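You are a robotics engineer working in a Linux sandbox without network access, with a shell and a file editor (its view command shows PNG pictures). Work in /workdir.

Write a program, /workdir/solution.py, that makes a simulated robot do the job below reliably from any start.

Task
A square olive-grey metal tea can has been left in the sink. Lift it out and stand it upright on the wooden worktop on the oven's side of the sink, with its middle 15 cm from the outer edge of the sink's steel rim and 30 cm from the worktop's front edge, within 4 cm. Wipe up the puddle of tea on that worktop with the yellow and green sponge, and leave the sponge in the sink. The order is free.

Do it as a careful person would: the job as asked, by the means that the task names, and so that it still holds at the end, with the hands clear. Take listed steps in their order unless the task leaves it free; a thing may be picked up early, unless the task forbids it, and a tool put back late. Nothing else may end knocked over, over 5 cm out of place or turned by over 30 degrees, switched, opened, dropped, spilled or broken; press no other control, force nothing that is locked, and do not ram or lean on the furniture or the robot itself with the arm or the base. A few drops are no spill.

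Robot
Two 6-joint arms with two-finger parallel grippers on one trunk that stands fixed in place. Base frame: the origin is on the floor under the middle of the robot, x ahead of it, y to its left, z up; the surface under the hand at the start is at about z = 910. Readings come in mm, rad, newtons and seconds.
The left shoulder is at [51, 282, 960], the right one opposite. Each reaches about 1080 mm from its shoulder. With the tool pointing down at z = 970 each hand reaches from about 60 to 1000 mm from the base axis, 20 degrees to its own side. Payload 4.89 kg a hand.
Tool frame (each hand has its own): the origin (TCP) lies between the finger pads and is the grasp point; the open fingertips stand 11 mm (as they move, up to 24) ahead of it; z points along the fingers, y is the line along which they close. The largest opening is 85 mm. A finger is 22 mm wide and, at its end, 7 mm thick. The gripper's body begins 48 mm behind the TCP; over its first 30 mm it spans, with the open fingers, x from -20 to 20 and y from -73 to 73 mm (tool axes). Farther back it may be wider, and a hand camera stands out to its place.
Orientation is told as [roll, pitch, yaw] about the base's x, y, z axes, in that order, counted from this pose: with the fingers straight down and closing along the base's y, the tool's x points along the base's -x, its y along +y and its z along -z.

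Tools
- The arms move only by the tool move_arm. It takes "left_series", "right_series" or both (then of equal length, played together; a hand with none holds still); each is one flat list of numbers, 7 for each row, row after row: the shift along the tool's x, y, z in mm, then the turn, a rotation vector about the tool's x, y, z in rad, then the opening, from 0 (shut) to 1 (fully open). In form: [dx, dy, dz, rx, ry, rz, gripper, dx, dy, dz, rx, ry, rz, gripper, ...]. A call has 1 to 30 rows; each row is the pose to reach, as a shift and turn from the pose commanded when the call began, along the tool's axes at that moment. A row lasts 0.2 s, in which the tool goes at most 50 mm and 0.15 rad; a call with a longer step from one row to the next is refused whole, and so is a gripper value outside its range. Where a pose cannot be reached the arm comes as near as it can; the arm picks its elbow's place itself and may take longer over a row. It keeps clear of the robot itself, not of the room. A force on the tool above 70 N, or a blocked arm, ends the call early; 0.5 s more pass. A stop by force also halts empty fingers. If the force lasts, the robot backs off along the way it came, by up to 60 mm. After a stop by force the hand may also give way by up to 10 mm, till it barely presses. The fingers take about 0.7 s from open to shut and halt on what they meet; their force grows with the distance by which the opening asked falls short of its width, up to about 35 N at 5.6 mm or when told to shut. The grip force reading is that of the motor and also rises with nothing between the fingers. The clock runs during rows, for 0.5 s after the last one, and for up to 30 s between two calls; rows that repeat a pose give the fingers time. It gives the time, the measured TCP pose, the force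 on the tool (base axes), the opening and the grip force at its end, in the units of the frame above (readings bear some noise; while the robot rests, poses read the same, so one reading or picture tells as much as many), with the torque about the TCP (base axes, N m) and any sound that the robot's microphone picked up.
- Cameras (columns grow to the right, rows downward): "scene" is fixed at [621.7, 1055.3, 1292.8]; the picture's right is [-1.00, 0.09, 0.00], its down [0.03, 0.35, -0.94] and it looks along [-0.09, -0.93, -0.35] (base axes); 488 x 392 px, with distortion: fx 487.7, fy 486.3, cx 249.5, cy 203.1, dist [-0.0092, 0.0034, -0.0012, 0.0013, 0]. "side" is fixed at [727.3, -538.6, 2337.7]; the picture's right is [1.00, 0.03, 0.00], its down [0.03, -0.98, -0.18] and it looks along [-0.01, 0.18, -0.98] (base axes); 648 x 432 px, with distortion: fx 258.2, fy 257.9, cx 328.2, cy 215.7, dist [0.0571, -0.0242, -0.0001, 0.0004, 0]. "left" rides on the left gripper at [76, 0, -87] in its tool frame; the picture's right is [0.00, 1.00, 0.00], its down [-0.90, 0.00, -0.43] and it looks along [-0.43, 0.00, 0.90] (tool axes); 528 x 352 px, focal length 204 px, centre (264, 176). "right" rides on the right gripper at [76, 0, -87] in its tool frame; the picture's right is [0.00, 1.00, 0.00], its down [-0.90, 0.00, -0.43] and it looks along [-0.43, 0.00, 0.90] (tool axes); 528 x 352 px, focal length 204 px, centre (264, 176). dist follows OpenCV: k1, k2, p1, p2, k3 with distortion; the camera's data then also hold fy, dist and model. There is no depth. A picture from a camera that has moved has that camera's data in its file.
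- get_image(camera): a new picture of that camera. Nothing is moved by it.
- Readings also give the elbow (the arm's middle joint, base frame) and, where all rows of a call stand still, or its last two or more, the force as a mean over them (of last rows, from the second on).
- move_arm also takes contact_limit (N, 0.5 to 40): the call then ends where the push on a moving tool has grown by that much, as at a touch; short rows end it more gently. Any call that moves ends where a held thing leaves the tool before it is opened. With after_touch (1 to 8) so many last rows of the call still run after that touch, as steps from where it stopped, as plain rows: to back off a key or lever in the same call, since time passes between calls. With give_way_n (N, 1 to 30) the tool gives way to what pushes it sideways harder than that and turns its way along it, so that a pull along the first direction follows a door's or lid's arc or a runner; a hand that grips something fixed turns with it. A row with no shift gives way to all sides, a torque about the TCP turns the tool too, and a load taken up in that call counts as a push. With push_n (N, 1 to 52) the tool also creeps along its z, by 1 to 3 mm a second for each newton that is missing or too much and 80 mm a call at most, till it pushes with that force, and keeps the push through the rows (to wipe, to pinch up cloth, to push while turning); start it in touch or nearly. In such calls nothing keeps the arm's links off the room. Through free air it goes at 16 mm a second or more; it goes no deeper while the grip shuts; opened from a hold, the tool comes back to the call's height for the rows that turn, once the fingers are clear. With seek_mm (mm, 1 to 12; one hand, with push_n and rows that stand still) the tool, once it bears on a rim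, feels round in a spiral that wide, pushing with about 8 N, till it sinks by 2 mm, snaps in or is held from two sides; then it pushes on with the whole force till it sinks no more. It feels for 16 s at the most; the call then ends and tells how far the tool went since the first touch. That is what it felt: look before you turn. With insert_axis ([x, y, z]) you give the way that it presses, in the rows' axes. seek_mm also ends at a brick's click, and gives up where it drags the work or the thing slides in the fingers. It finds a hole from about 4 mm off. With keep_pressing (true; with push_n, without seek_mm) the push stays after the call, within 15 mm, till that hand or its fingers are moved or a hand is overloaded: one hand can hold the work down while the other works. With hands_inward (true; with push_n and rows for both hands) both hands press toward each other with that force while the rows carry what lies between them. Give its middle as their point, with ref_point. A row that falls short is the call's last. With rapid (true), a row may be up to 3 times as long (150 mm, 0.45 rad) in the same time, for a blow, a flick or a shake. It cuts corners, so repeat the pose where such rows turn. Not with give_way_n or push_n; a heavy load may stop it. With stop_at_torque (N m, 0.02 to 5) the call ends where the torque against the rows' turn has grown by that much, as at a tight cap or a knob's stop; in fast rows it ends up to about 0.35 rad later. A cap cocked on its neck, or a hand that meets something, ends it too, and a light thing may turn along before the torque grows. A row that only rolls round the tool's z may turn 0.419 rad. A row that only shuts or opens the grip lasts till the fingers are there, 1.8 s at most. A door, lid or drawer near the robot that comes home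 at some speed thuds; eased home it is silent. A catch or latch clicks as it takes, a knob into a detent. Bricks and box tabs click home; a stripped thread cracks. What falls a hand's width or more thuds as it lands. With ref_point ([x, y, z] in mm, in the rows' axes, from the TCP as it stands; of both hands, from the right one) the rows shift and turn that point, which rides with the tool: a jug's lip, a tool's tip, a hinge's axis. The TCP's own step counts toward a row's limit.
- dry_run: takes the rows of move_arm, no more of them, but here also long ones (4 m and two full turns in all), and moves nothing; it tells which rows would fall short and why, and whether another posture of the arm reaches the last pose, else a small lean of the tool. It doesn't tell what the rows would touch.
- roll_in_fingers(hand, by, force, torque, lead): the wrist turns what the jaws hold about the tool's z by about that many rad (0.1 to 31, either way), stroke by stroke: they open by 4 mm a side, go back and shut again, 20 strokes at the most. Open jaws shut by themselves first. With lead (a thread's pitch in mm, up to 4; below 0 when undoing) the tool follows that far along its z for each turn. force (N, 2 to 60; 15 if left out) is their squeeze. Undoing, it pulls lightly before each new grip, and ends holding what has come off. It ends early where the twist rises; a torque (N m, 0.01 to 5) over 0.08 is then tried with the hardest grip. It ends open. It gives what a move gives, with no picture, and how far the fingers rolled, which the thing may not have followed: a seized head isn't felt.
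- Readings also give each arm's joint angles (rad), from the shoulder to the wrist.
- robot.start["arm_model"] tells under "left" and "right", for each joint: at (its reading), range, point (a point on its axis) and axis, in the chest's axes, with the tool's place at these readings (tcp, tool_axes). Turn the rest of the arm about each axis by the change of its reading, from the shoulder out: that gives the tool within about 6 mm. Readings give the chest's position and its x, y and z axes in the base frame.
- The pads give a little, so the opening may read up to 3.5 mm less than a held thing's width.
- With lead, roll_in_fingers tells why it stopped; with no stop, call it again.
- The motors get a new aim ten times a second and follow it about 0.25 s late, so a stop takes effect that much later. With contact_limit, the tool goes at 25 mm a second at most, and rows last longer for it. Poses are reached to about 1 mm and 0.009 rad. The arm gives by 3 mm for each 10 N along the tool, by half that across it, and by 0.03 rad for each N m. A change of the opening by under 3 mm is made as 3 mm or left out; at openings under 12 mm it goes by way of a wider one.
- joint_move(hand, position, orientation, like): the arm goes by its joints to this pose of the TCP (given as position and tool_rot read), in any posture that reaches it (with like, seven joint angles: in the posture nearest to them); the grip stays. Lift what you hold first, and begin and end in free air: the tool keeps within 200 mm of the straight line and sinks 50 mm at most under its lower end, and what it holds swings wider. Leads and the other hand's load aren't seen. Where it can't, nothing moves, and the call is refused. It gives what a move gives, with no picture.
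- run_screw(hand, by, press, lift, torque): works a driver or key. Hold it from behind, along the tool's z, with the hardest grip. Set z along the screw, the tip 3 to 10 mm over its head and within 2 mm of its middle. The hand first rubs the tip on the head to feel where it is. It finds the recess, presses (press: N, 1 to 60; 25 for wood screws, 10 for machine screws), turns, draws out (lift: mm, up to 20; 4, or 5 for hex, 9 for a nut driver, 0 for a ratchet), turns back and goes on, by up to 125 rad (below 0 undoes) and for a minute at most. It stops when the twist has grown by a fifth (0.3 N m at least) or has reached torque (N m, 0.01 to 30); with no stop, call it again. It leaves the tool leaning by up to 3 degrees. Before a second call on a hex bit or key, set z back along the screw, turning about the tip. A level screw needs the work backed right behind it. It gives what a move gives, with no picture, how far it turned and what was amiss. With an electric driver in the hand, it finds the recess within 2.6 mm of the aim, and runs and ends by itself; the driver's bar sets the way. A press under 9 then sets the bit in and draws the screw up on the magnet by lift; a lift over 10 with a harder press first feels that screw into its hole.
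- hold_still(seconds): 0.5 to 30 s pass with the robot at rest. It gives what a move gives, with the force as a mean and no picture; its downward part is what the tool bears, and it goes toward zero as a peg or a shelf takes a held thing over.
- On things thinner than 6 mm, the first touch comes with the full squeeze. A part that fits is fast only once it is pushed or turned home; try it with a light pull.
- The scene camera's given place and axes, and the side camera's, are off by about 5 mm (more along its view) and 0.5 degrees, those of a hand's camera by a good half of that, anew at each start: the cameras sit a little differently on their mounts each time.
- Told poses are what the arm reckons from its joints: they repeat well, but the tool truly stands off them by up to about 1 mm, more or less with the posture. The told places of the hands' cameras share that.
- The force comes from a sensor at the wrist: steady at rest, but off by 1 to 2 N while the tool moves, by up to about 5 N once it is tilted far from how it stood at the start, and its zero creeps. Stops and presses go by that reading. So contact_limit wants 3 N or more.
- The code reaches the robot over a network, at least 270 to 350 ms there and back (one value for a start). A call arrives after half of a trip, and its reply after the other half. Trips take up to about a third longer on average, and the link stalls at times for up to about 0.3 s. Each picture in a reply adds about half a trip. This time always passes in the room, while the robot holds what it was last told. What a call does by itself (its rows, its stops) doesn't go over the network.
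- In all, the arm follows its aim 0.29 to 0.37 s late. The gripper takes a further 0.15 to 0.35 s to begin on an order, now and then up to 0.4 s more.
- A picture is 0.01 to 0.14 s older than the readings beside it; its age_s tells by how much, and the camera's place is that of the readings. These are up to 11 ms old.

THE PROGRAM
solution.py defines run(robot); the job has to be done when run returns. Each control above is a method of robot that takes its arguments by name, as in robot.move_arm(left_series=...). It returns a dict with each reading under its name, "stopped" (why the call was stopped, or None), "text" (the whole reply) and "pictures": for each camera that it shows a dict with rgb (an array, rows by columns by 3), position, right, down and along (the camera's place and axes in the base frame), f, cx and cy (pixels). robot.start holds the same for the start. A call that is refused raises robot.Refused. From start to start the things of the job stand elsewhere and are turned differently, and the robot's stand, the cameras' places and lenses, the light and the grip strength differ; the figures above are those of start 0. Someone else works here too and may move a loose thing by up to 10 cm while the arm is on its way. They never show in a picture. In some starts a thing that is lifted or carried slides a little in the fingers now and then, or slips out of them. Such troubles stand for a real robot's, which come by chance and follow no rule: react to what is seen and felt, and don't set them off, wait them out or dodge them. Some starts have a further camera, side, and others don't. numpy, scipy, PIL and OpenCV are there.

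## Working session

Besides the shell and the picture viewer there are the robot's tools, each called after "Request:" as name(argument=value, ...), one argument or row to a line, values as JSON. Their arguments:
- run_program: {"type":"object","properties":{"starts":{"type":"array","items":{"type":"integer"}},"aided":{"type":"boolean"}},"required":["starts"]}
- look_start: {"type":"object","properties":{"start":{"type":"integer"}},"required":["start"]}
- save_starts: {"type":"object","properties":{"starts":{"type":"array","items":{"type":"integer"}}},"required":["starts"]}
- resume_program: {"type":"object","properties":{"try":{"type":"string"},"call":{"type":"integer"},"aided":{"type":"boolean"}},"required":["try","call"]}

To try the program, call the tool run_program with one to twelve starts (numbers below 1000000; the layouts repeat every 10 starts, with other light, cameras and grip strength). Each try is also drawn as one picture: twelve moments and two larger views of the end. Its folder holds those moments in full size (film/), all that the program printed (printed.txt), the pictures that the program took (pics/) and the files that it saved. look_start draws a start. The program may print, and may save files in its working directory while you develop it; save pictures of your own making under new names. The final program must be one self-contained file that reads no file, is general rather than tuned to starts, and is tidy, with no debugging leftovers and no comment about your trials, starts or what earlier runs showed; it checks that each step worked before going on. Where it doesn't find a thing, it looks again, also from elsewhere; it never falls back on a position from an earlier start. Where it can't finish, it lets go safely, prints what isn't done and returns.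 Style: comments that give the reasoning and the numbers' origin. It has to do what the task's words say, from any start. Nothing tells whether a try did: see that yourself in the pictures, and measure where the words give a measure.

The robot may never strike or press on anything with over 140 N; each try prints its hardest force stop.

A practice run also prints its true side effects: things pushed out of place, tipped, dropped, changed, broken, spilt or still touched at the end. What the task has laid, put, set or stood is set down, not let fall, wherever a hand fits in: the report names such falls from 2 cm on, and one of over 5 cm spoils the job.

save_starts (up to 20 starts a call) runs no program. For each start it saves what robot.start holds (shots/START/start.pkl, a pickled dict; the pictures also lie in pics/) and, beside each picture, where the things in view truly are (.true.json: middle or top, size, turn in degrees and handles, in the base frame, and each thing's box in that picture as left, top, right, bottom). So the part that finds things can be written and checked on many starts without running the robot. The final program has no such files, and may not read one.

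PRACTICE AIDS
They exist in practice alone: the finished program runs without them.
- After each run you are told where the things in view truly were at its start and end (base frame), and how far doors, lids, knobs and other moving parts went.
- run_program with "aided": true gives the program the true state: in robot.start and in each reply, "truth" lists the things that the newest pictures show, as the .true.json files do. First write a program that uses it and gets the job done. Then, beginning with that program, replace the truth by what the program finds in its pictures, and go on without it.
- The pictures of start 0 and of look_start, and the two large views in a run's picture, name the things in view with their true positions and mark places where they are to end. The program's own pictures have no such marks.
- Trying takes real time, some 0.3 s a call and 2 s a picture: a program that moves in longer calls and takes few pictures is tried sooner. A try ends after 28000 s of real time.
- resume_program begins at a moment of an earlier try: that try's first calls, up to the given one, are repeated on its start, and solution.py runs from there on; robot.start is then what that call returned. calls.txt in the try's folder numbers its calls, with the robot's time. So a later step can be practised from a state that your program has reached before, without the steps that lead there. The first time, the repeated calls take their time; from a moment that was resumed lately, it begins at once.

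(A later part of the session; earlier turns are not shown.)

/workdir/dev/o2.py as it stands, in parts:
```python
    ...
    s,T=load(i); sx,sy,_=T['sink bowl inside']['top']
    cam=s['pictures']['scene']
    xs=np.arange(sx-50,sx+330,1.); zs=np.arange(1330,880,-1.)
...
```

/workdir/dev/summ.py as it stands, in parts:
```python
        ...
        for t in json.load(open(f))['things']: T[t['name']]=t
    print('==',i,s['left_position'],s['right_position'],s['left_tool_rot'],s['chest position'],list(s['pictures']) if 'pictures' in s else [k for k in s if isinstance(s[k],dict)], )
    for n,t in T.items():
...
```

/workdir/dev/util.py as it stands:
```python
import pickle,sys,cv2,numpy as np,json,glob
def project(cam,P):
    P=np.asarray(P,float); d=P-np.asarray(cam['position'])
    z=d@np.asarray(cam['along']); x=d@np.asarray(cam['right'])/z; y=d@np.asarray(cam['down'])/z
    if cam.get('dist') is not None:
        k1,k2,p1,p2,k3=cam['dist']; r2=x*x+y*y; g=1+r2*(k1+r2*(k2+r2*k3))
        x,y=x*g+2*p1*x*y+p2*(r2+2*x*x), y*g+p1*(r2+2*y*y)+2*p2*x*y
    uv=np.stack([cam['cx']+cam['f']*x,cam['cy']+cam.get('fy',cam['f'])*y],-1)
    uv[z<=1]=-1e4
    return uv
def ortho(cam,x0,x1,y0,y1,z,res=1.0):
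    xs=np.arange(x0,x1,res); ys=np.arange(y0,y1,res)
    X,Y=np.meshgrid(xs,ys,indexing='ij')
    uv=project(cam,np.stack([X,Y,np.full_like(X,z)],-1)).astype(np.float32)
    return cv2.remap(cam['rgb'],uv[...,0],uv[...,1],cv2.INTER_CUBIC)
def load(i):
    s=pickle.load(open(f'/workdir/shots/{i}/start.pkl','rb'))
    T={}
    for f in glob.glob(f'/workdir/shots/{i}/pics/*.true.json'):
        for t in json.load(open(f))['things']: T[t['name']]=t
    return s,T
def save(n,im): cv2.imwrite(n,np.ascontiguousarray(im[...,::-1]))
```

View /workdir/dev/c.png

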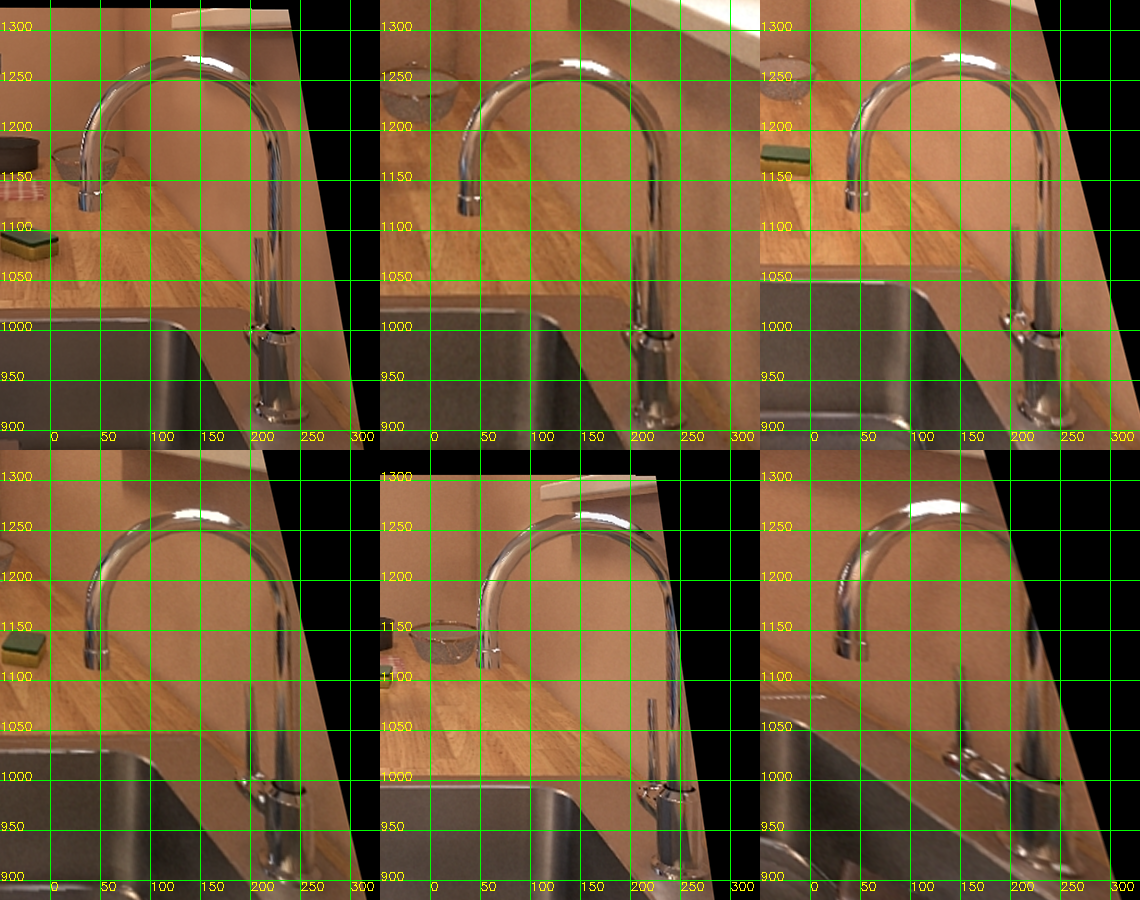

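```bash
cd /workdir/dev; cat > o3.py <<'E'
from util import *
for i in range(20):
    s,T=load(i)
    print(i,[ (np.round(s['pictures'][h]['position']-s[h+'_position'],1).tolist(),np.round(s['pictures'][h]['along'],3).tolist()) for h in('left','right')])
tiles=[]
for i in (1,2,4,5,6,9,11,15):
    s,T=load(i); px,py,pz=s['left_position']
    cam=s['pictures']['scene']
    xs=np.arange(px-200,px+150,.8); zs=np.arange(pz+350,pz-50,-.8)
    Z,X=np.meshgrid(zs,xs,indexing='ij')
    uv=project(cam,np.stack([X,np.full_like(X,py),Z],-1)).astype(np.float32)
    im=cv2.remap(cam['rgb'],uv[...,0],uv[...,1],cv2.INTER_CUBIC)
    im=(255*(im/255.)**.6).astype(np.uint8)
    for k in range(-200,150,50): cv2.line(im,(int((200+k)/.8),0),(int((200+k)/.8),500),(0,255,0)); cv2.putText(im,str(k),(int((200+k)/.8),490),0,.4,(255,255,0))
    for k in range(0,350,50): cv2.line(im,(0,int((350-k)/.8)),(500,int((350-k)/.8)),(0,255,0)); cv2.putText(im,str(k),(0,int((350-k)/.8)),0,.4,(255,255,0))
    tiles.append(im)
save('c.png',np.vstack([np.hstack(tiles[:4]),np.hstack(tiles[4:])]))
E
python3 o3.py
```

```text
0 [([-75.2, -0.1, 86.7], [0.431, -0.0, -0.902]), ([-76.0, 0.4, 86.0], [0.431, -0.0, -0.902])]
1 [([-77.0, -0.2, 86.7], [0.43, 0.001, -0.903]), ([-76.3, -0.5, 86.1], [0.43, 0.001, -0.902])]
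2 [([-76.6, -1.0, 86.6], [0.432, -0.002, -0.902]), ([-75.5, -0.6, 86.3], [0.43, 0.002, -0.903])]
3 [([-75.8, 0.7, 86.9], [0.43, -0.002, -0.903]), ([-76.6, 0.4, 86.3], [0.43, -0.0, -0.903])]
4 [([-76.9, 0.8, 86.7], [0.43, -0.0, -0.903]), ([-77.0, -0.8, 85.9], [0.43, 0.0, -0.903])]
5 [([-77.1, -0.5, 86.6], [0.43, -0.002, -0.903]), ([-76.6, -0.6, 86.1], [0.432, -0.001, -0.902])]
6 [([-76.9, 1.3, 86.7], [0.431, 0.0, -0.902]), ([-77.2, -0.1, 86.1], [0.431, 0.0, -0.902])]
7 [([-77.1, -0.5, 86.4], [0.432, 0.0, -0.902]), ([-76.2, -0.6, 86.0], [0.43, -0.001, -0.903])]
8 [([-77.4, 0.2, 86.4], [0.431, 0.0, -0.902]), ([-77.1, -0.3, 85.9], [0.433, -0.001, -0.901])]
9 [([-76.1, -0.8, 86.4], [0.43, -0.001, -0.903]), ([-75.5, -0.1, 86.2], [0.43, -0.001, -0.903])]
10 [([-77.4, -0.5, 86.6], [0.431, 0.001, -0.902]), ([-76.4, -0.8, 85.8], [0.433, 0.0, -0.901])]
11 [([-76.8, 1.5, 86.4], [0.43, 0.002, -0.903]), ([-77.2, 0.3, 85.7], [0.429, 0.001, -0.903])]
12 [([-77.0, 1.3, 86.6], [0.431, 0.001, -0.902]), ([-76.9, 0.1, 85.7], [0.43, 0.0, -0.903])]
13 [([-76.5, -1.4, 86.3], [0.431, 0.001, -0.902]), ([-75.5, -0.3, 85.9], [0.431, 0.001, -0.902])]
14 [([-77.6, 0.5, 87.1], [0.43, -0.001, -0.903]), ([-76.9, -0.6, 85.9], [0.43, -0.0, -0.903])]
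15 [([-74.7, 0.2, 86.4], [0.43, 0.002, -0.903]), ([-76.1, 0.7, 85.9], [0.431, 0.001, -0.902])]
16 [([-77.4, 0.1, 86.6], [0.43, -0.0, -0.903]), ([-76.7, -0.5, 85.9], [0.431, 0.0, -0.902])]
17 [([-75.4, 1.1, 86.8], [0.431, 0.001, -0.903]), ([-76.5, 0.3, 86.2], [0.43, 0.001, -0.903])]
18 [([-77.2, 0.3, 86.9], [0.43, -0.0, -0.903]), ([-77.1, -0.2, 86.0], [0.431, -0.001, -0.902])]
19 [([-76.1, -0.8, 86.8], [0.431, -0.001, -0.902]), ([-75.6, 0.0, 86.1], [0.431, -0.0, -0.902])]
```

View /workdir/dev/c.png

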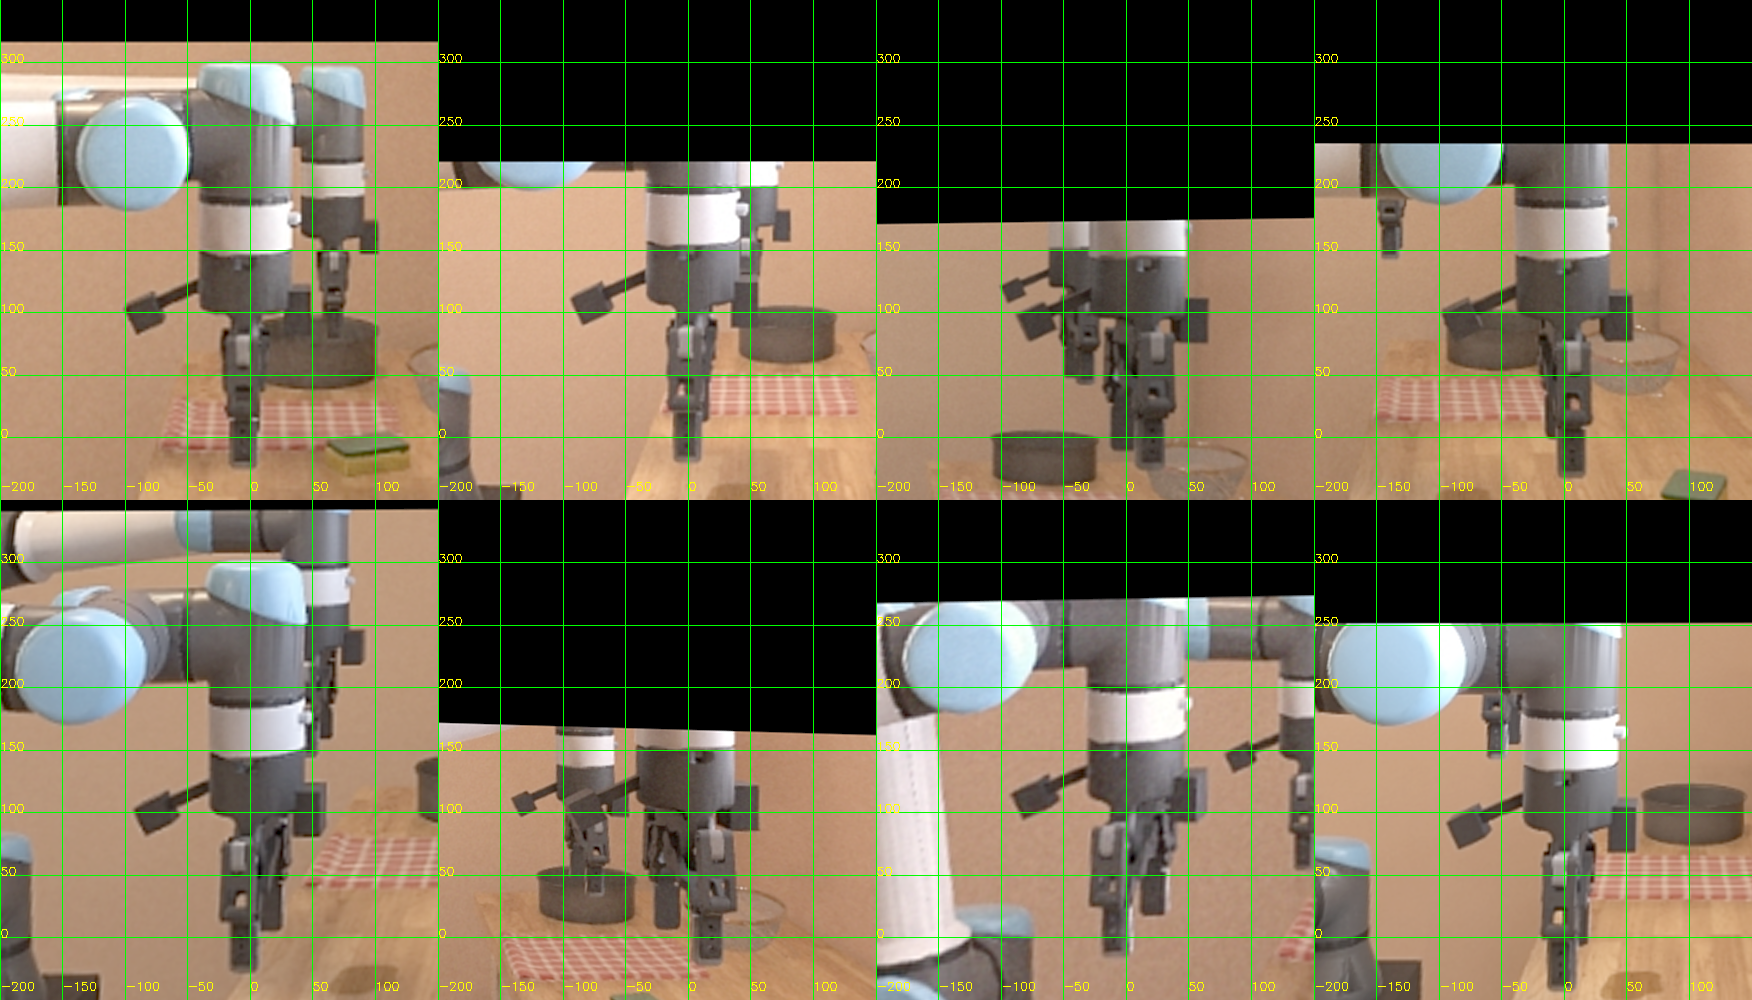

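```bash
cd /workdir; cat > dev/base.py <<'E'
import numpy as np, pickle
from scipy.spatial.transform import Rotation as Rot
DOWN=np.diag([-1.,1,-1])
def rz(a): return Rot.from_euler('z',a).as_matrix()
class B:
    def __init__(s,robot):
        s.r=robot; s.last=robot.start; s.grip={'left':1.,'right':1.}; s.n=0
    def pose(s,h):
        return np.array(s.last[h+'_position']), Rot.from_euler('xyz',s.last[h+'_tool_rot']).as_matrix()@DOWN
    def rows(s,h,way,step=40,turn=.13,g=None):
        p0,R0=s.pose(h); p,R=p0,R0; rows=[]
        if g is not None: s.grip[h]=g
        for q,Q in way:
            q=np.array(q,float); Q=R if Q is None else Q
            w=Rot.from_matrix(R.T@Q).as_rotvec()
            n=max(1,int(np.ceil(max(np.linalg.norm(q-p)/step,np.linalg.norm(w)/turn))))
            for k in range(1,n+1):
                pk=p+(q-p)*k/n; Rk=R@Rot.from_rotvec(w*k/n).as_matrix()
                rows.append([*(R0.T@(pk-p0)),*Rot.from_matrix(R0.T@Rk).as_rotvec(),s.grip[h]])
            p,R=q,Q
        return rows
    def go(s,h,p,R=None,step=40,g=None,way=None,**kw):
        rows=s.rows(h,way or [(p,R)],step,g=g)
        s.last=s.r.move_arm(**{h+'_series':[float(v) for r in rows for v in r]},**kw)
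        L=s.last
        print(h,len(rows),'rows t',L['clock'],'to',np.round(p,1) if p is not None else None,'at',L[h+'_position'],L[h+'_tool_rot'],'F',L[h+'_ft_force'],'T',L[h+'_ft_torque'],'w',L[h+'_width'],L[h+'_grasp_force'],L['stopped'],list(L.get('pictures',{})))
        return L
    def look(s,c):
        r=s.r.get_image(camera=c); return r
    def truth(s,name,r=None):
        for t in (r or s.last).get('truth',[]):
            if t['name']==name: return t
E
cat dev/base.py > solution.py; cat >> solution.py <<'E'
def run(robot):
    b=B(robot)
    tin=b.truth('olive tea tin'); sp=b.truth('sponge'); sink=b.truth('sink bowl inside')['top']
    print(tin,sp)
    c=np.array(tin['centre']); yaw=np.radians((tin['yaw']+45)%90-45)
    R=rz(yaw)@DOWN
    L=b.go('left',[c[0],c[1],1000],R); print(L['text']); print(L.keys())
    r=b.look('left'); print(r.keys(), r['text'])
    b.go('left',[c[0],c[1],900],R); b.look('left')
    b.go('left',[c[0],c[1],860],R); b.look('left')
    L=b.go('left',[c[0],c[1],818],R,step=10,contact_limit=5); b.look('left')
    b.go('left',[c[0],c[1],818],R,g=0); b.look('left')
    b.go('left',[c[0],c[1],1020],R,step=25)
    L=robot.hold_still(seconds=1); print(L['text'])
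    gx,gy=sink[0]-13,sink[1]-420
    # sponge first look
    C=np.array(sp['corners']); e=[C[1]-C[0],C[2]-C[1]]; e=max(e,key=lambda v:np.hypot(*v[:2])); a=(np.arctan2(e[1],e[0])+np.pi/2)%np.pi-np.pi/2
    Rs=rz(a)@DOWN; s=np.array(sp['centre'])
    b.go('right',[s[0],s[1],1020],Rs); b.look('right')
    b.go('right',[s[0],s[1],938],Rs,step=20); b.look('right')
    b.go('right',[s[0],s[1],938],Rs,g=55/85); 
    b.go('right',[s[0],s[1],938],Rs,g=45/85); b.look('right'); b.look('scene')
    b.go('right',[s[0],s[1],1000],Rs,step=20); b.look('right'); b.look('scene')
    print(b.last.get('truth'))
    px,py=495,-235
    b.go('right',[px,py-70,960],DOWN,step=25); b.look('right')
    b.go('right',[px,py-70,925],DOWN,step=5,contact_limit=4); b.look('scene')
    z=b.pose('right')[0][2]
    b.go('right',[px,py+70,z],DOWN,step=10,push_n=5); b.look('scene')
    b.go('right',[px,py+100,1050],DOWN,step=25); b.look('right'); b.look('scene')
    b.go('right',[px,py-150,1100],DOWN,step=25); b.look('right')
    b.go('left',[gx,gy,1020],R,step=25); b.look('left')
    b.go('left',[gx,gy,980],R,step=5,contact_limit=4); b.look('left')
    b.go('left',b.pose('left')[0],R,g=1); b.look('left')
    b.go('left',[gx,gy,1100],R,step=25); b.look('left')
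E
```

```text
(no output)
```

Request:
run_program(
  starts=[0],
  aided=true,
)

```text
start 0: the program ran to its end; ended at 58 s after 42 calls; force stops 0; side effects: sponge is still touched; picture: runs/003_start0/film.png
truly, at the start (base frame, mm): olive tea tin middle [578.0, 302.0, 787.0], turned 177.0 degrees; right kitchen unit worktop top [638.0, -547.0, 910.0], turned -90.0 degrees; sponge middle [624.0, -180.0, 926.0]; sink bowl inside top [643.0, 350.0, 740.0], turned -90.0 degrees; tap spout middle [800.0, 350.0, 1182.0], turned to 0.0 degrees (shut 0.0, open 60.0); tap lever middle [878.0, 290.0, 982.0], turned to -0.0 degrees (shut 0.0, open 40.0)
truly, at the end (base frame, mm): olive tea tin middle [630.0, -70.0, 957.0], turned 177.0 degrees; right kitchen unit worktop top [638.0, -547.0, 910.0], turned -90.0 degrees; sponge middle [495.0, -385.0, 1081.0]; sink bowl inside top [643.0, 350.0, 740.0], turned -90.0 degrees; tea towel middle [500.0, -682.0, 913.0], its own corners [[667.0, -796.0, 911.0], [665.0, -791.0, 913.0], [658.0, -792.0, 914.0], [654.0, -792.0, 916.0]], 26% lying open; sieve middle [770.0, -680.0, 956.0], turned 90.0 degrees
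truly, parts that move: tap spout turns from 0 (shut) to 60 (open) degrees: 0 at the start, 0 to 0 on the way, 0 at the end; tap lever turns from 0 (shut) to 40 (open) degrees: -0 at the start, -0 to -0 on the way, -0 at the end; oven door turns from 0 (shut) to 88 (open) degrees: -0 at the start, -0 to -0 on the way, -0 at the end
 [623.0, -180.0, 980.0], 'corners': [[572.0, -195.0, 967.0], [621.0, -233.0, 967.0], [675.0, -165.0, 967.0], [626.0, -126.0, 967.0]], 'top_z': 997.0}, {'name': 'sink bowl inside', 'top': [643.0, 350.0, 740.0], 'size': [436.0, 346.0], 'yaw': -90.0}, {'name': 'tap spout', 'centre': [800.0, 350.0, 1182.0], 'handles': [[688.0, 350.0, 1146.0]], 'moves': 'turns', 'axis': [0.0, 0.0, 1.0], 'pivot': [878.0, 350.0, 1002.0], 'now': 0.0, 'shut_open': [0.0, 60.0]}, {'name': 'tap lever', 'centre': [878.0, 290.0, 982.0], 'handles': [[878.0, 285.0, 1048.0]], 'moves': 'turns', 'axis': [0.0, -1.0, 0.0], 'pivot': [878.0, 304.0, 962.0], 'now': -0.0, 'shut_open': [0.0, 40.0]}, {'name': 'plug', 'centre': [872.0, 540.0, 926.0], 'size': [68.0, 68.0, 27.0], 'yaw': -90.0, 'tilt': 0, 'foot_top_z': [912.0, 939.0], 'handles': [[872.0, 540.0, 935.0]]}]
right 8 rows t 31.6 to [ 495 -305  960] at [494.9, -304.8, 959.9] [0.005, -0.005, -0.005] F [-0.3, -0.2, -0.1] T [0.02, -0.02, 0.0] w 46.4 6.0 None []
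right 7 rows t 34.1 to [ 495 -305  925] at [495.2, -305.3, 941.7] [0.004, -0.004, 0.001] F [-0.7, -1.0, 2.0] T [0.13, -0.05, 0.03] w 46.0 7.4 stopped in row 6 (right hand): the force on the tool changed by as much as was asked; the commanded pose now lies on the row's line, as far along as the tool got []
right 15 rows t 38.5 to [ 495.  -165.   941.7] at [495.2, -165.9, 938.4] [-0.009, 0.004, 0.0] F [-1.6, -4.0, 4.7] T [0.12, -0.2, 0.01] w 46.0 7.2 None []
right 5 rows t 40.9 to [ 495 -135 1050] at [495.2, -134.6, 1048.3] [0.004, 0.003, 0.0] F [-0.6, -0.7, -1.4] T [0.11, -0.08, 0.0] w 46.4 6.7 None []
right 11 rows t 44.9 to [ 495 -385 1100] at [494.7, -384.9, 1099.4] [0.0, 0.004, 0.0] F [0.0, 0.0, -0.2] T [-0.02, 0.03, -0.02] w 46.4 5.7 None []
left 15 rows t 49.4 to [ 630.  -70. 1020.] at [630.0, -69.6, 1019.7] [-0.002, 0.0, -0.052] F [0.1, 0.1, -1.3] T [-0.02, 0.04, -0.01] w 77.5 34.7 None []
left 8 rows t 52.3 to [630. -70. 980.] at [630.3, -70.4, 988.5] [-0.003, -0.001, -0.052] F [0.4, -0.1, -1.3] T [0.02, 0.08, 0.0] w 77.5 34.6 stopped in row 8 (left hand): the force on the tool changed by as much as was asked; the commanded pose now lies on the row's line, as far along as the tool got []
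left 1 rows t 54.6 to [630.3 -70.4 988.5] at [630.3, -70.5, 988.8] [0.007, -0.002, -0.052] F [0.3, -0.2, 0.2] T [0.03, 0.04, 0.0] w 85.2 0.1 None []
left 5 rows t 57.0 to [ 630.  -70. 1100.] at [630.6, -69.3, 1099.2] [-0.004, 0.005, -0.052] F [0.3, -0.2, -0.1] T [0.04, 0.06, 0.0] w 85.2 0.0 None []
```

```bash
cd /workdir; cut -c1-330 runs/003_start0/printed.txt | head -70; ls runs/003_start0 runs/003_start0/pics | head -60; cat runs/003_start0/calls.txt | cut -c1-150 | head -20
```

```text
{'name': 'olive tea tin', 'centre': [578.0, 302.0, 787.0], 'size': [78.0, 78.0, 95.0], 'yaw': 177.0, 'tilt': 0, 'foot_top_z': [740.0, 835.0]} {'name': 'sponge', 'centre': [624.0, -180.0, 926.0], 'corners': [[573.0, -197.0, 913.0], [620.0, -234.0, 913.0], [675.0, -164.0, 927.0], [628.0, -126.0, 913.0]], 'top_z': 942.0}
left 5 rows t 1.8 to [ 578.  302. 1000.] at [578.4, 302.0, 1000.2] [-0.005, -0.002, -0.052] F [-0.1, 0.1, -0.1] T [-0.03, -0.03, 0.0] w 85.2 0.1 None []
clock: 1.8
left_position: [578.4, 302.0, 1000.2]
left_tool_rot: [-0.005, -0.002, -0.052]
left_ft_force: [-0.1, 0.1, -0.1]
left_ft_torque: [-0.03, -0.03, 0.0]
left_width: 85.2
left_grasp_force: 0.1
left_joint angles: [-0.033, 0.113, 0.0, 1.824, 1.937, 1.566, -0.086]
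left_elbow: [108.0, 415.1, 1381.9]
right_position: [521.4, -205.8, 1140.2]
right_tool_rot: [0.0, 0.0, 0.0]
right_ft_force: [-0.2, -0.3, -0.8]
right_ft_torque: [0.03, -0.05, 0.03]
right_width: 85.2
right_grasp_force: 0.0
right_joint angles: [0.168, -0.003, 0.0, 1.581, 1.578, 1.571, 0.168]
right_elbow: [57.1, -413.1, 1384.9]
left joints allow a turn about the tool's z of: [2.967, -3.142]
chest position: [0.1, 0.1, 960.2]
chest axes: [[1.0, 0.0, -0.0001], [0.0, 1.0, 0.0], [0.0001, 0.0, 1.0]]
dict_keys(['stopped', 'text', 'clock', 'left_position', 'left_tool_rot', 'left_ft_force', 'left_ft_torque', 'left_width', 'left_grasp_force', 'left_joint angles', 'left_elbow', 'right_position', 'right_tool_rot', 'right_ft_force', 'right_ft_torque', 'right_width', 'right_grasp_force', 'right_joint angles', 'right_elbow', "left j
dict_keys(['stopped', 'text', 'taken', 'truth', 'pictures']) taken
left 3 rows t 3.8 to [578. 302. 900.] at [576.9, 302.0, 899.7] [0.005, 0.0, -0.052] F [-0.5, -0.3, 0.1] T [0.04, -0.05, 0.01] w 85.2 0.0 None []
left 1 rows t 5.5 to [578. 302. 860.] at [578.2, 302.3, 860.2] [0.005, 0.004, -0.053] F [0.2, -0.3, -0.4] T [0.04, 0.03, 0.01] w 85.2 0.1 None []
left 5 rows t 8.5 to [578. 302. 818.] at [578.2, 302.5, 817.6] [-0.004, 0.003, -0.052] F [0.3, -0.2, 0.3] T [0.03, 0.07, 0.01] w 85.2 0.2 None []
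left 1 rows t 10.9 to [578. 302. 818.] at [578.2, 301.5, 818.3] [-0.003, -0.007, -0.052] F [0.0, 0.2, 0.2] T [-0.04, 0.03, 0.0] w 77.5 34.4 None []
left 9 rows t 14.2 to [ 578.  302. 1020.] at [577.8, 301.2, 1019.7] [-0.002, 0.0, -0.052] F [-0.1, -0.2, -1.4] T [0.03, -0.01, -0.01] w 77.5 34.7 None []
clock: 16.1
left_position: [577.9, 301.2, 1019.8]
left_tool_rot: [-0.002, -0.001, -0.052]
left_ft_force: [-0.3, 0.0, -1.5]
left_mean force: [0.02, -0.02, -1.7]
left_ft_torque: [0.01, -0.03, 0.0]
left_width: 77.5
left_grasp_force: 34.7
left_joint angles: [-0.031, 0.096, 0.0, 1.789, 1.887, 1.569, -0.082]
left_elbow: [101.0, 414.0, 1382.9]
right_position: [521.4, -205.8, 1140.2]
right_tool_rot: [0.0, 0.0, 0.0]
right_ft_force: [-0.2, -0.3, -0.6]
right_mean force: [-0.23, -0.31, -0.64]
right_ft_torque: [0.05, -0.01, -0.02]
right_width: 85.2
right_grasp_force: 0.0
right_joint angles: [0.168, -0.003, 0.0, 1.581, 1.578, 1.571, 0.168]
right_elbow: [57.1, -413.1, 1384.9]
chest position: [0.0, 0.1, 960.2]
chest axes: [[1.0, 0.0, 0.0], [0.0, 1.0, 0.0], [0.0, 0.0, 1.0]]
right 7 rows t 18.4 to [ 624. -180. 1020.] at [623.8, -180.0, 1019.9] [-0.002, 0.002, 0.907] F [-0.4, -0.4, -0.1] T [0.07, -0.08, 0.02] w 85.2 0.0 None []
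right 5 rows t 20.8 to [ 624. -180.  938.] at [624.0, -180.1, 938.0] [-0.002, 0.0, 0.906] F [-0.4, -0.8, -0.4] T [0.12, -0.05, 0.01] w 85.2 0.1 None []
right 1 rows t 23.1 to [ 624. -180.  938.] at [624.7, -180.1, 939.5] [0.005, -0.004, 0.897] F [-0.8, -0.8, 1.4] T [0.09, -0.06, 0.03] w 54.5 5.2 None []
right 1 rows t 24.9 to [ 624. -180.  938.] at [623.8, -179.7, 939.0] [-0.002, 0.002, 0.908] F [-0.6, -0.7, 4.6] T [0.09, -0.08, 0.02] w 46.0 7.6 None []
right 4 rows t 28.2 to [ 624. -180. 1000.] at [623.4, -179.7, 997.8] [-0.002, 0.002, 0.908] F [-0.2, -0.5, -0.6] T [0.06, 0.0, 0.01] w 46.4 6.1 None []
[{'name': 'olive tea tin', 'centre': [578.0, 301.0, 989.0], 'size': [78.0, 78.0, 95.0], 'yaw': 177.0, 'tilt': 0, 'foot_top_z': [942.0, 1037.0]}, {'name': 'right kitchen unit worktop', 'top': [638.0, -547.0, 910.0], 'size': [1197.0, 596.0], 'yaw': -90.0}, {'name': 'sponge', 'centre': [623.0, -180.0, 980.0], 'corners': [[572.0, -1
right 8 rows t 31.6 to [ 495 -305  960] at [494.9, -304.8, 959.9] [0.005, -0.005, -0.005] F [-0.3, -0.2, -0.1] T [0.02, -0.02, 0.0] w 46.4 6.0 None []
right 7 rows t 34.1 to [ 495 -305  925] at [495.2, -305.3, 941.7] [0.004, -0.004, 0.001] F [-0.7, -1.0, 2.0] T [0.13, -0.05, 0.03] w 46.0 7.4 stopped in row 6 (right hand): the force on the tool changed by as much as was asked; the commanded pose now lies on the row's line, as far along as the tool got []
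right 15 rows t 38.5 to [ 495.  -165.   941.7] at [495.2, -165.9, 938.4] [-0.009, 0.004, 0.0] F [-1.6, -4.0, 4.7] T [0.12, -0.2, 0.01] w 46.0 7.2 None []
right 5 rows t 40.9 to [ 495 -135 1050] at [495.2, -134.6, 1048.3] [0.004, 0.003, 0.0] F [-0.6, -0.7, -1.4] T [0.11, -0.08, 0.0] w 46.4 6.7 None []
right 11 rows t 44.9 to [ 495 -385 1100] at [494.7, -384.9, 1099.4] [0.0, 0.004, 0.0] F [0.0, 0.0, -0.2] T [-0.02, 0.03, -0.02] w 46.4 5.7 None []
left 15 rows t 49.4 to [ 630.  -70. 1020.] at [630.0, -69.6, 1019.7] [-0.002, 0.0, -0.052] F [0.1, 0.1, -1.3] T [-0.02, 0.04, -0.01] w 77.5 34.7 None []
left 8 rows t 52.3 to [630. -70. 980.] at [630.3, -70.4, 988.5] [-0.003, -0.001, -0.052] F [0.4, -0.1, -1.3] T [0.02, 0.08, 0.0] w 77.5 34.6 stopped in row 8 (left hand): the force on the tool changed by as much as was asked; the commanded pose now lies on the row's line, as far along as the tool got []
left 1 rows t 54.6 to [630.3 -70.4 988.5] at [630.3, -70.5, 988.8] [0.007, -0.002, -0.052] F [0.3, -0.2, 0.2] T [0.03, 0.04, 0.0] w 85.2 0.1 None []
left 5 rows t 57.0 to [ 630.  -70. 1100.] at [630.6, -69.3, 1099.2] [-0.004, 0.005, -0.052] F [0.3, -0.2, -0.1] T [0.04, 0.06, 0.0] w 85.2 0.0 None []
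runs/003_start0:
calls.txt
film
film.png
pics
printed.txt
solution.py

runs/003_start0/pics:
000_left.json
000_left.png
000_right.json
000_right.png
000_scene.json
000_scene.png
000_side.json
000_side.png
002_left.json
002_left.png
004_left.json
004_left.png
007_left.json
007_left.png
009_left.json
009_left.png
012_left.json
012_left.png
017_right.json
017_right.png
019_right.json
019_right.png
023_right.json
023_right.png
024_scene.json
024_scene.png
026_right.json
026_right.png
027_scene.json
027_scene.png
029_right.json
029_right.png
032_scene.json
032_scene.png
034_scene.json
034_scene.png
036_right.json
036_right.png
037_scene.json
037_scene.png
039_right.json
039_right.png
042_left.json
042_left.png
044_left.json
044_left.png
047_left.json
047_left.png
049_left.json
049_left.png
1 1.8 s move_arm
2 2.1 s get_image
3 3.8 s move_arm
4 4.1 s get_image
5 5.5 s move_arm
6 5.7 s get_image
7 8.5 s move_arm
8 8.8 s get_image
9 10.9 s move_arm
10 11.2 s get_image
11 14.2 s move_arm
12 16.1 s hold_still
13 18.4 s move_arm
14 18.7 s get_image
15 20.8 s move_arm
16 21.1 s get_image
17 23.1 s move_arm
18 24.9 s move_arm
19 25.2 s get_image
20 25.6 s get_image
```

View /workdir/runs/003_start0/film.png

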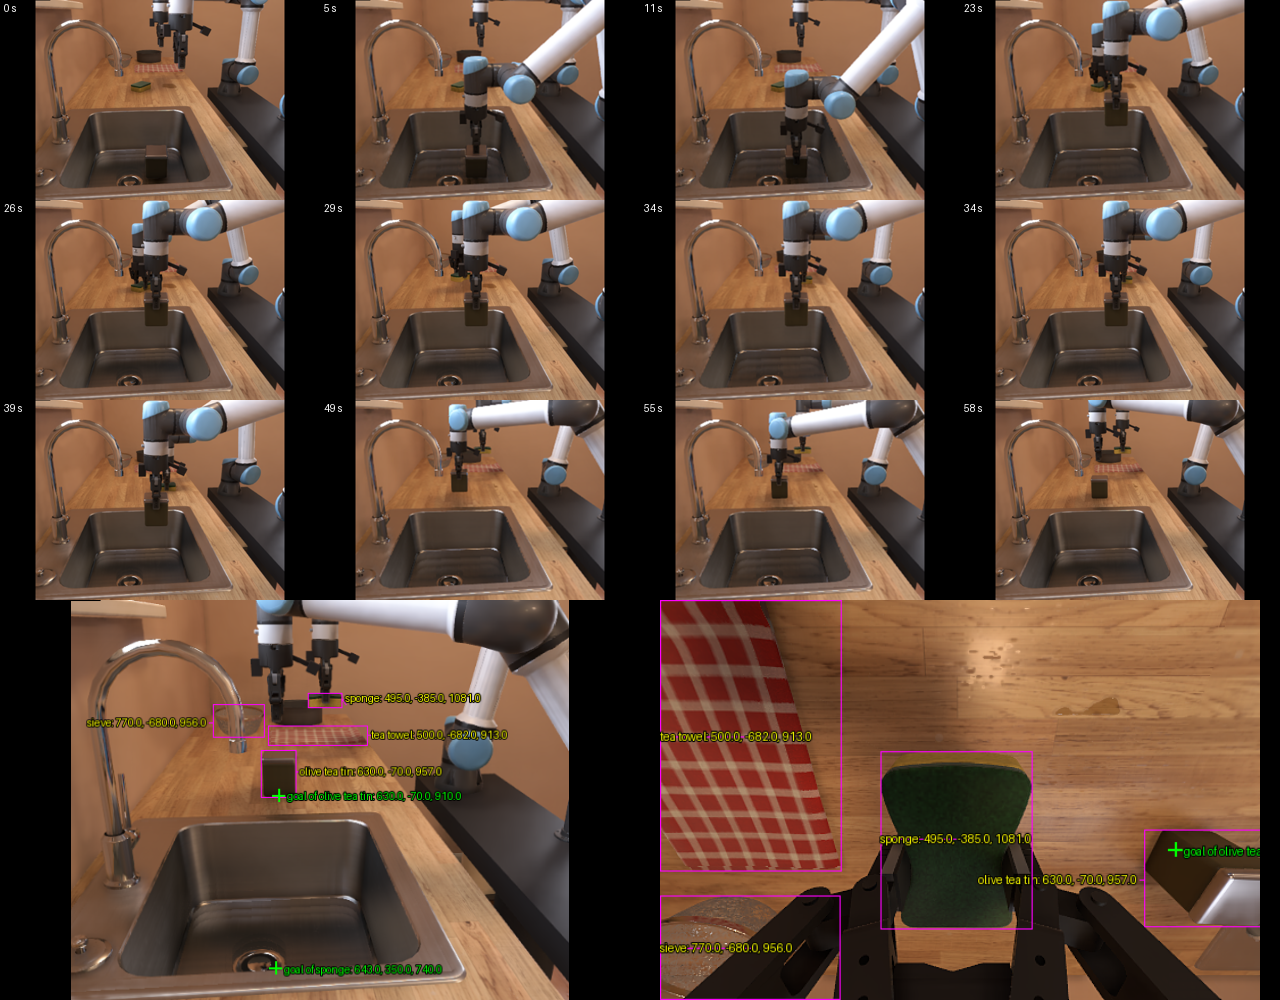

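```bash
cd /workdir/dev; cat > sheet.py <<'E'
import sys,glob,cv2,numpy as np,os
def sheet(files,out,cols=4,w=480,h=320):
    t=[]
    for f in files:
        im=cv2.resize(cv2.imread(f),(w,h),interpolation=cv2.INTER_AREA); cv2.putText(im,'/'.join(f.split('/')[-3::2])[4:-4],(3,14),0,.5,(0,255,255),1); t.append(im)
    while len(t)%cols: t.append(np.zeros_like(t[0]))
    cv2.imwrite(out,np.vstack([np.hstack(t[k:k+cols]) for k in range(0,len(t),cols)]))
if __name__=='__main__':
    d=glob.glob(f'/workdir/runs/{sys.argv[1]}*')[0]
    pat=sys.argv[2] if len(sys.argv)>2 else '*'
    fs=sorted(f for p in pat.split(',') for f in glob.glob(d+f'/pics/{p}.png'))
    a,b=(int(sys.argv[3]),int(sys.argv[4])) if len(sys.argv)>4 else (0,9999)
    fs=[f for f in fs if a<=int(os.path.basename(f).split('_')[0])<=b]
    print(len(fs)); sheet(fs[:24],'/workdir/dev/c.png')
E
python3 sheet.py 003 '*left,*right' 1 999
```

```text
16
```

View /workdir/dev/c.png

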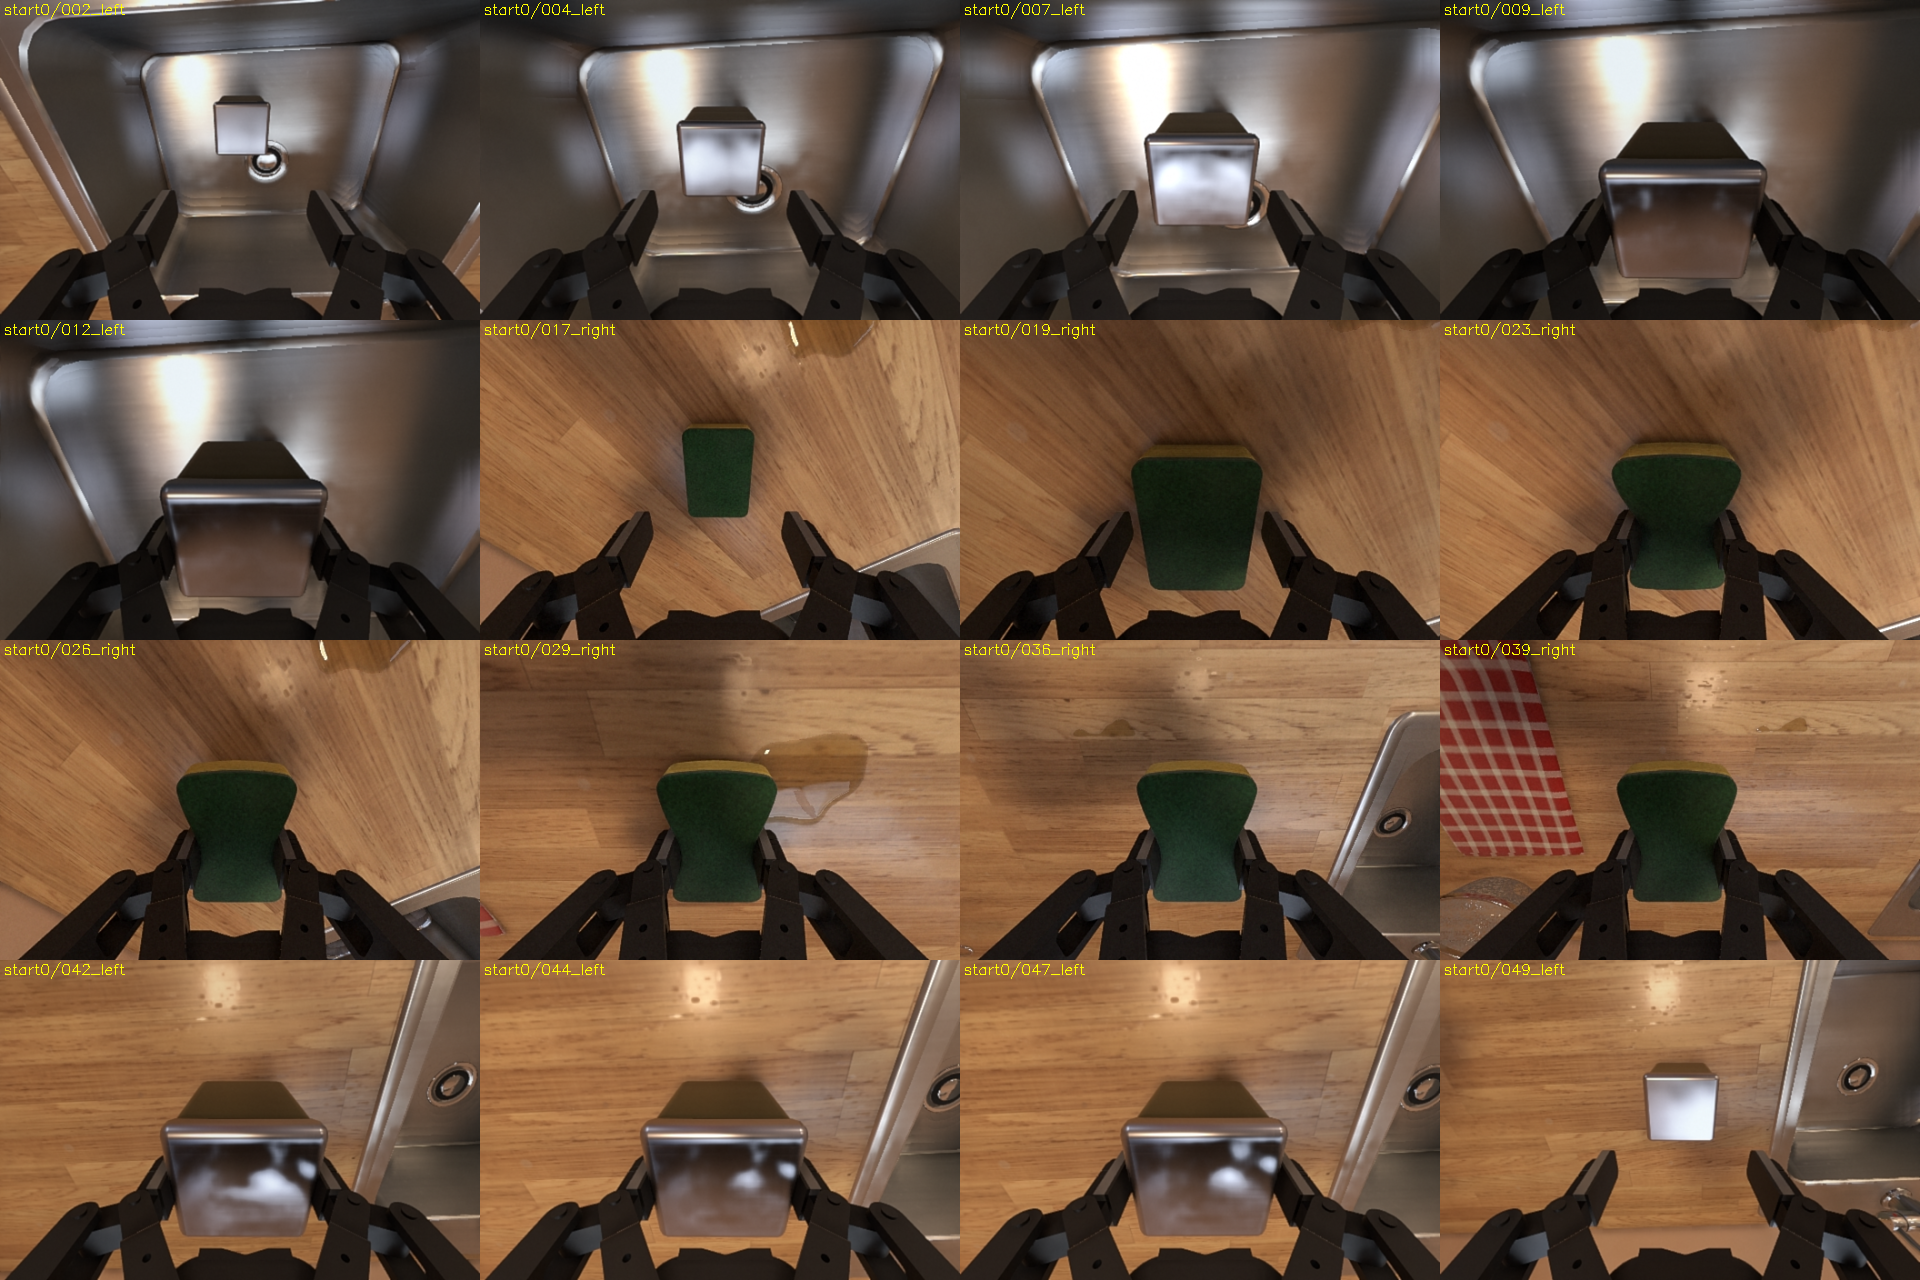

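Request:
save_starts(
  starts=[20,21,22,23,24,25,26,27,28,29,30,31,32,33,34,35,36,37,38,39],
)

```text
shots/20: start.pkl, pics/000_scene.true.json, pics/000_right.true.json, pics/000_left.true.json, pics/000_side.true.json
shots/21: start.pkl, pics/000_scene.true.json, pics/000_right.true.json, pics/000_left.true.json, pics/000_side.true.json
shots/22: start.pkl, pics/000_scene.true.json, pics/000_right.true.json, pics/000_left.true.json, pics/000_side.true.json
shots/23: start.pkl, pics/000_scene.true.json, pics/000_right.true.json, pics/000_left.true.json, pics/000_side.true.json
shots/24: start.pkl, pics/000_scene.true.json, pics/000_right.true.json, pics/000_left.true.json, pics/000_side.true.json
shots/25: start.pkl, pics/000_scene.true.json, pics/000_right.true.json, pics/000_left.true.json, pics/000_side.true.json
shots/26: start.pkl, pics/000_scene.true.json, pics/000_right.true.json, pics/000_left.true.json, pics/000_side.true.json
shots/27: start.pkl, pics/000_scene.true.json, pics/000_right.true.json, pics/000_left.true.json, pics/000_side.true.json
shots/28: start.pkl, pics/000_scene.true.json, pics/000_right.true.json, pics/000_left.true.json, pics/000_side.true.json
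shots/29: start.pkl, pics/000_scene.true.json, pics/000_right.true.json, pics/000_left.true.json, pics/000_side.true.json
shots/30: start.pkl, pics/000_scene.true.json, pics/000_right.true.json, pics/000_left.true.json, pics/000_side.true.json
shots/31: start.pkl, pics/000_scene.true.json, pics/000_right.true.json, pics/000_left.true.json, pics/000_side.true.json
shots/32: start.pkl, pics/000_scene.true.json, pics/000_right.true.json, pics/000_left.true.json, pics/000_side.true.json
shots/33: start.pkl, pics/000_scene.true.json, pics/000_right.true.json, pics/000_left.true.json, pics/000_side.true.json
shots/34: start.pkl, pics/000_scene.true.json, pics/000_right.true.json, pics/000_left.true.json, pics/000_side.true.json
shots/35: start.pkl, pics/000_scene.true.json, pics/000_right.true.json, pics/000_left.true.json, pics/000_side.true.json
shots/36: start.pkl, pics/000_scene.true.json, pics/000_right.true.json, pics/000_left.true.json, pics/000_side.true.json
shots/37: start.pkl, pics/000_scene.true.json, pics/000_right.true.json, pics/000_left.true.json, pics/000_side.true.json
shots/38: start.pkl, pics/000_scene.true.json, pics/000_right.true.json, pics/000_left.true.json, pics/000_side.true.json
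shots/39: start.pkl, pics/000_scene.true.json, pics/000_right.true.json, pics/000_left.true.json, pics/000_side.true.json
```

Request:
save_starts(
  starts=[40,41,42,43,44,45,46,47,48,49,50,51,52,53,54,55,56,57,58,59],
)

```text
shots/40: start.pkl, pics/000_scene.true.json, pics/000_right.true.json, pics/000_left.true.json, pics/000_side.true.json
shots/41: start.pkl, pics/000_scene.true.json, pics/000_right.true.json, pics/000_left.true.json, pics/000_side.true.json
shots/42: start.pkl, pics/000_scene.true.json, pics/000_right.true.json, pics/000_left.true.json, pics/000_side.true.json
shots/43: start.pkl, pics/000_scene.true.json, pics/000_right.true.json, pics/000_left.true.json, pics/000_side.true.json
shots/44: start.pkl, pics/000_scene.true.json, pics/000_right.true.json, pics/000_left.true.json, pics/000_side.true.json
shots/45: start.pkl, pics/000_scene.true.json, pics/000_right.true.json, pics/000_left.true.json, pics/000_side.true.json
shots/46: start.pkl, pics/000_scene.true.json, pics/000_right.true.json, pics/000_left.true.json, pics/000_side.true.json
shots/47: start.pkl, pics/000_scene.true.json, pics/000_right.true.json, pics/000_left.true.json, pics/000_side.true.json
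shots/48: start.pkl, pics/000_scene.true.json, pics/000_right.true.json, pics/000_left.true.json, pics/000_side.true.json
shots/49: start.pkl, pics/000_scene.true.json, pics/000_right.true.json, pics/000_left.true.json, pics/000_side.true.json
shots/50: start.pkl, pics/000_scene.true.json, pics/000_right.true.json, pics/000_left.true.json, pics/000_side.true.json
shots/51: start.pkl, pics/000_scene.true.json, pics/000_right.true.json, pics/000_left.true.json, pics/000_side.true.json
shots/52: start.pkl, pics/000_scene.true.json, pics/000_right.true.json, pics/000_left.true.json, pics/000_side.true.json
shots/53: start.pkl, pics/000_scene.true.json, pics/000_right.true.json, pics/000_left.true.json, pics/000_side.true.json
shots/54: start.pkl, pics/000_scene.true.json, pics/000_right.true.json, pics/000_left.true.json, pics/000_side.true.json
shots/55: start.pkl, pics/000_scene.true.json, pics/000_right.true.json, pics/000_left.true.json, pics/000_side.true.json
shots/56: start.pkl, pics/000_scene.true.json, pics/000_right.true.json, pics/000_left.true.json, pics/000_side.true.json
shots/57: start.pkl, pics/000_scene.true.json, pics/000_right.true.json, pics/000_left.true.json, pics/000_side.true.json
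shots/58: start.pkl, pics/000_scene.true.json, pics/000_right.true.json, pics/000_left.true.json, pics/000_side.true.json
shots/59: start.pkl, pics/000_scene.true.json, pics/000_right.true.json, pics/000_left.true.json, pics/000_side.true.json
```

```bash
cd /workdir/dev; cat > o4.py <<'E'
from util import *
rows=[]
for i in range(20,30):
    s,T=load(i); sx,sy,_=T['sink bowl inside']['top']
    r=[]
    for c in ('right','left','scene','side'):
        if c in s['pictures']: im=ortho(s['pictures'][c],sx-340,sx+300,sy-1000,sy-220,910,3.2).copy()
        else: im=r[0]*0
        cv2.putText(im,f'{i} {c}',(3,14),0,.5,(255,255,0),1); r.append(im)
    rows.append(np.hstack(r))
save('c.png',np.hstack([np.vstack(rows[:5]),np.vstack(rows[5:])]))
print([ (i,len(load(i)[0]['pictures'])) for i in range(60) if len(load(i)[0]['pictures'])!=4])
E
python3 o4.py
```

```text
[]
```

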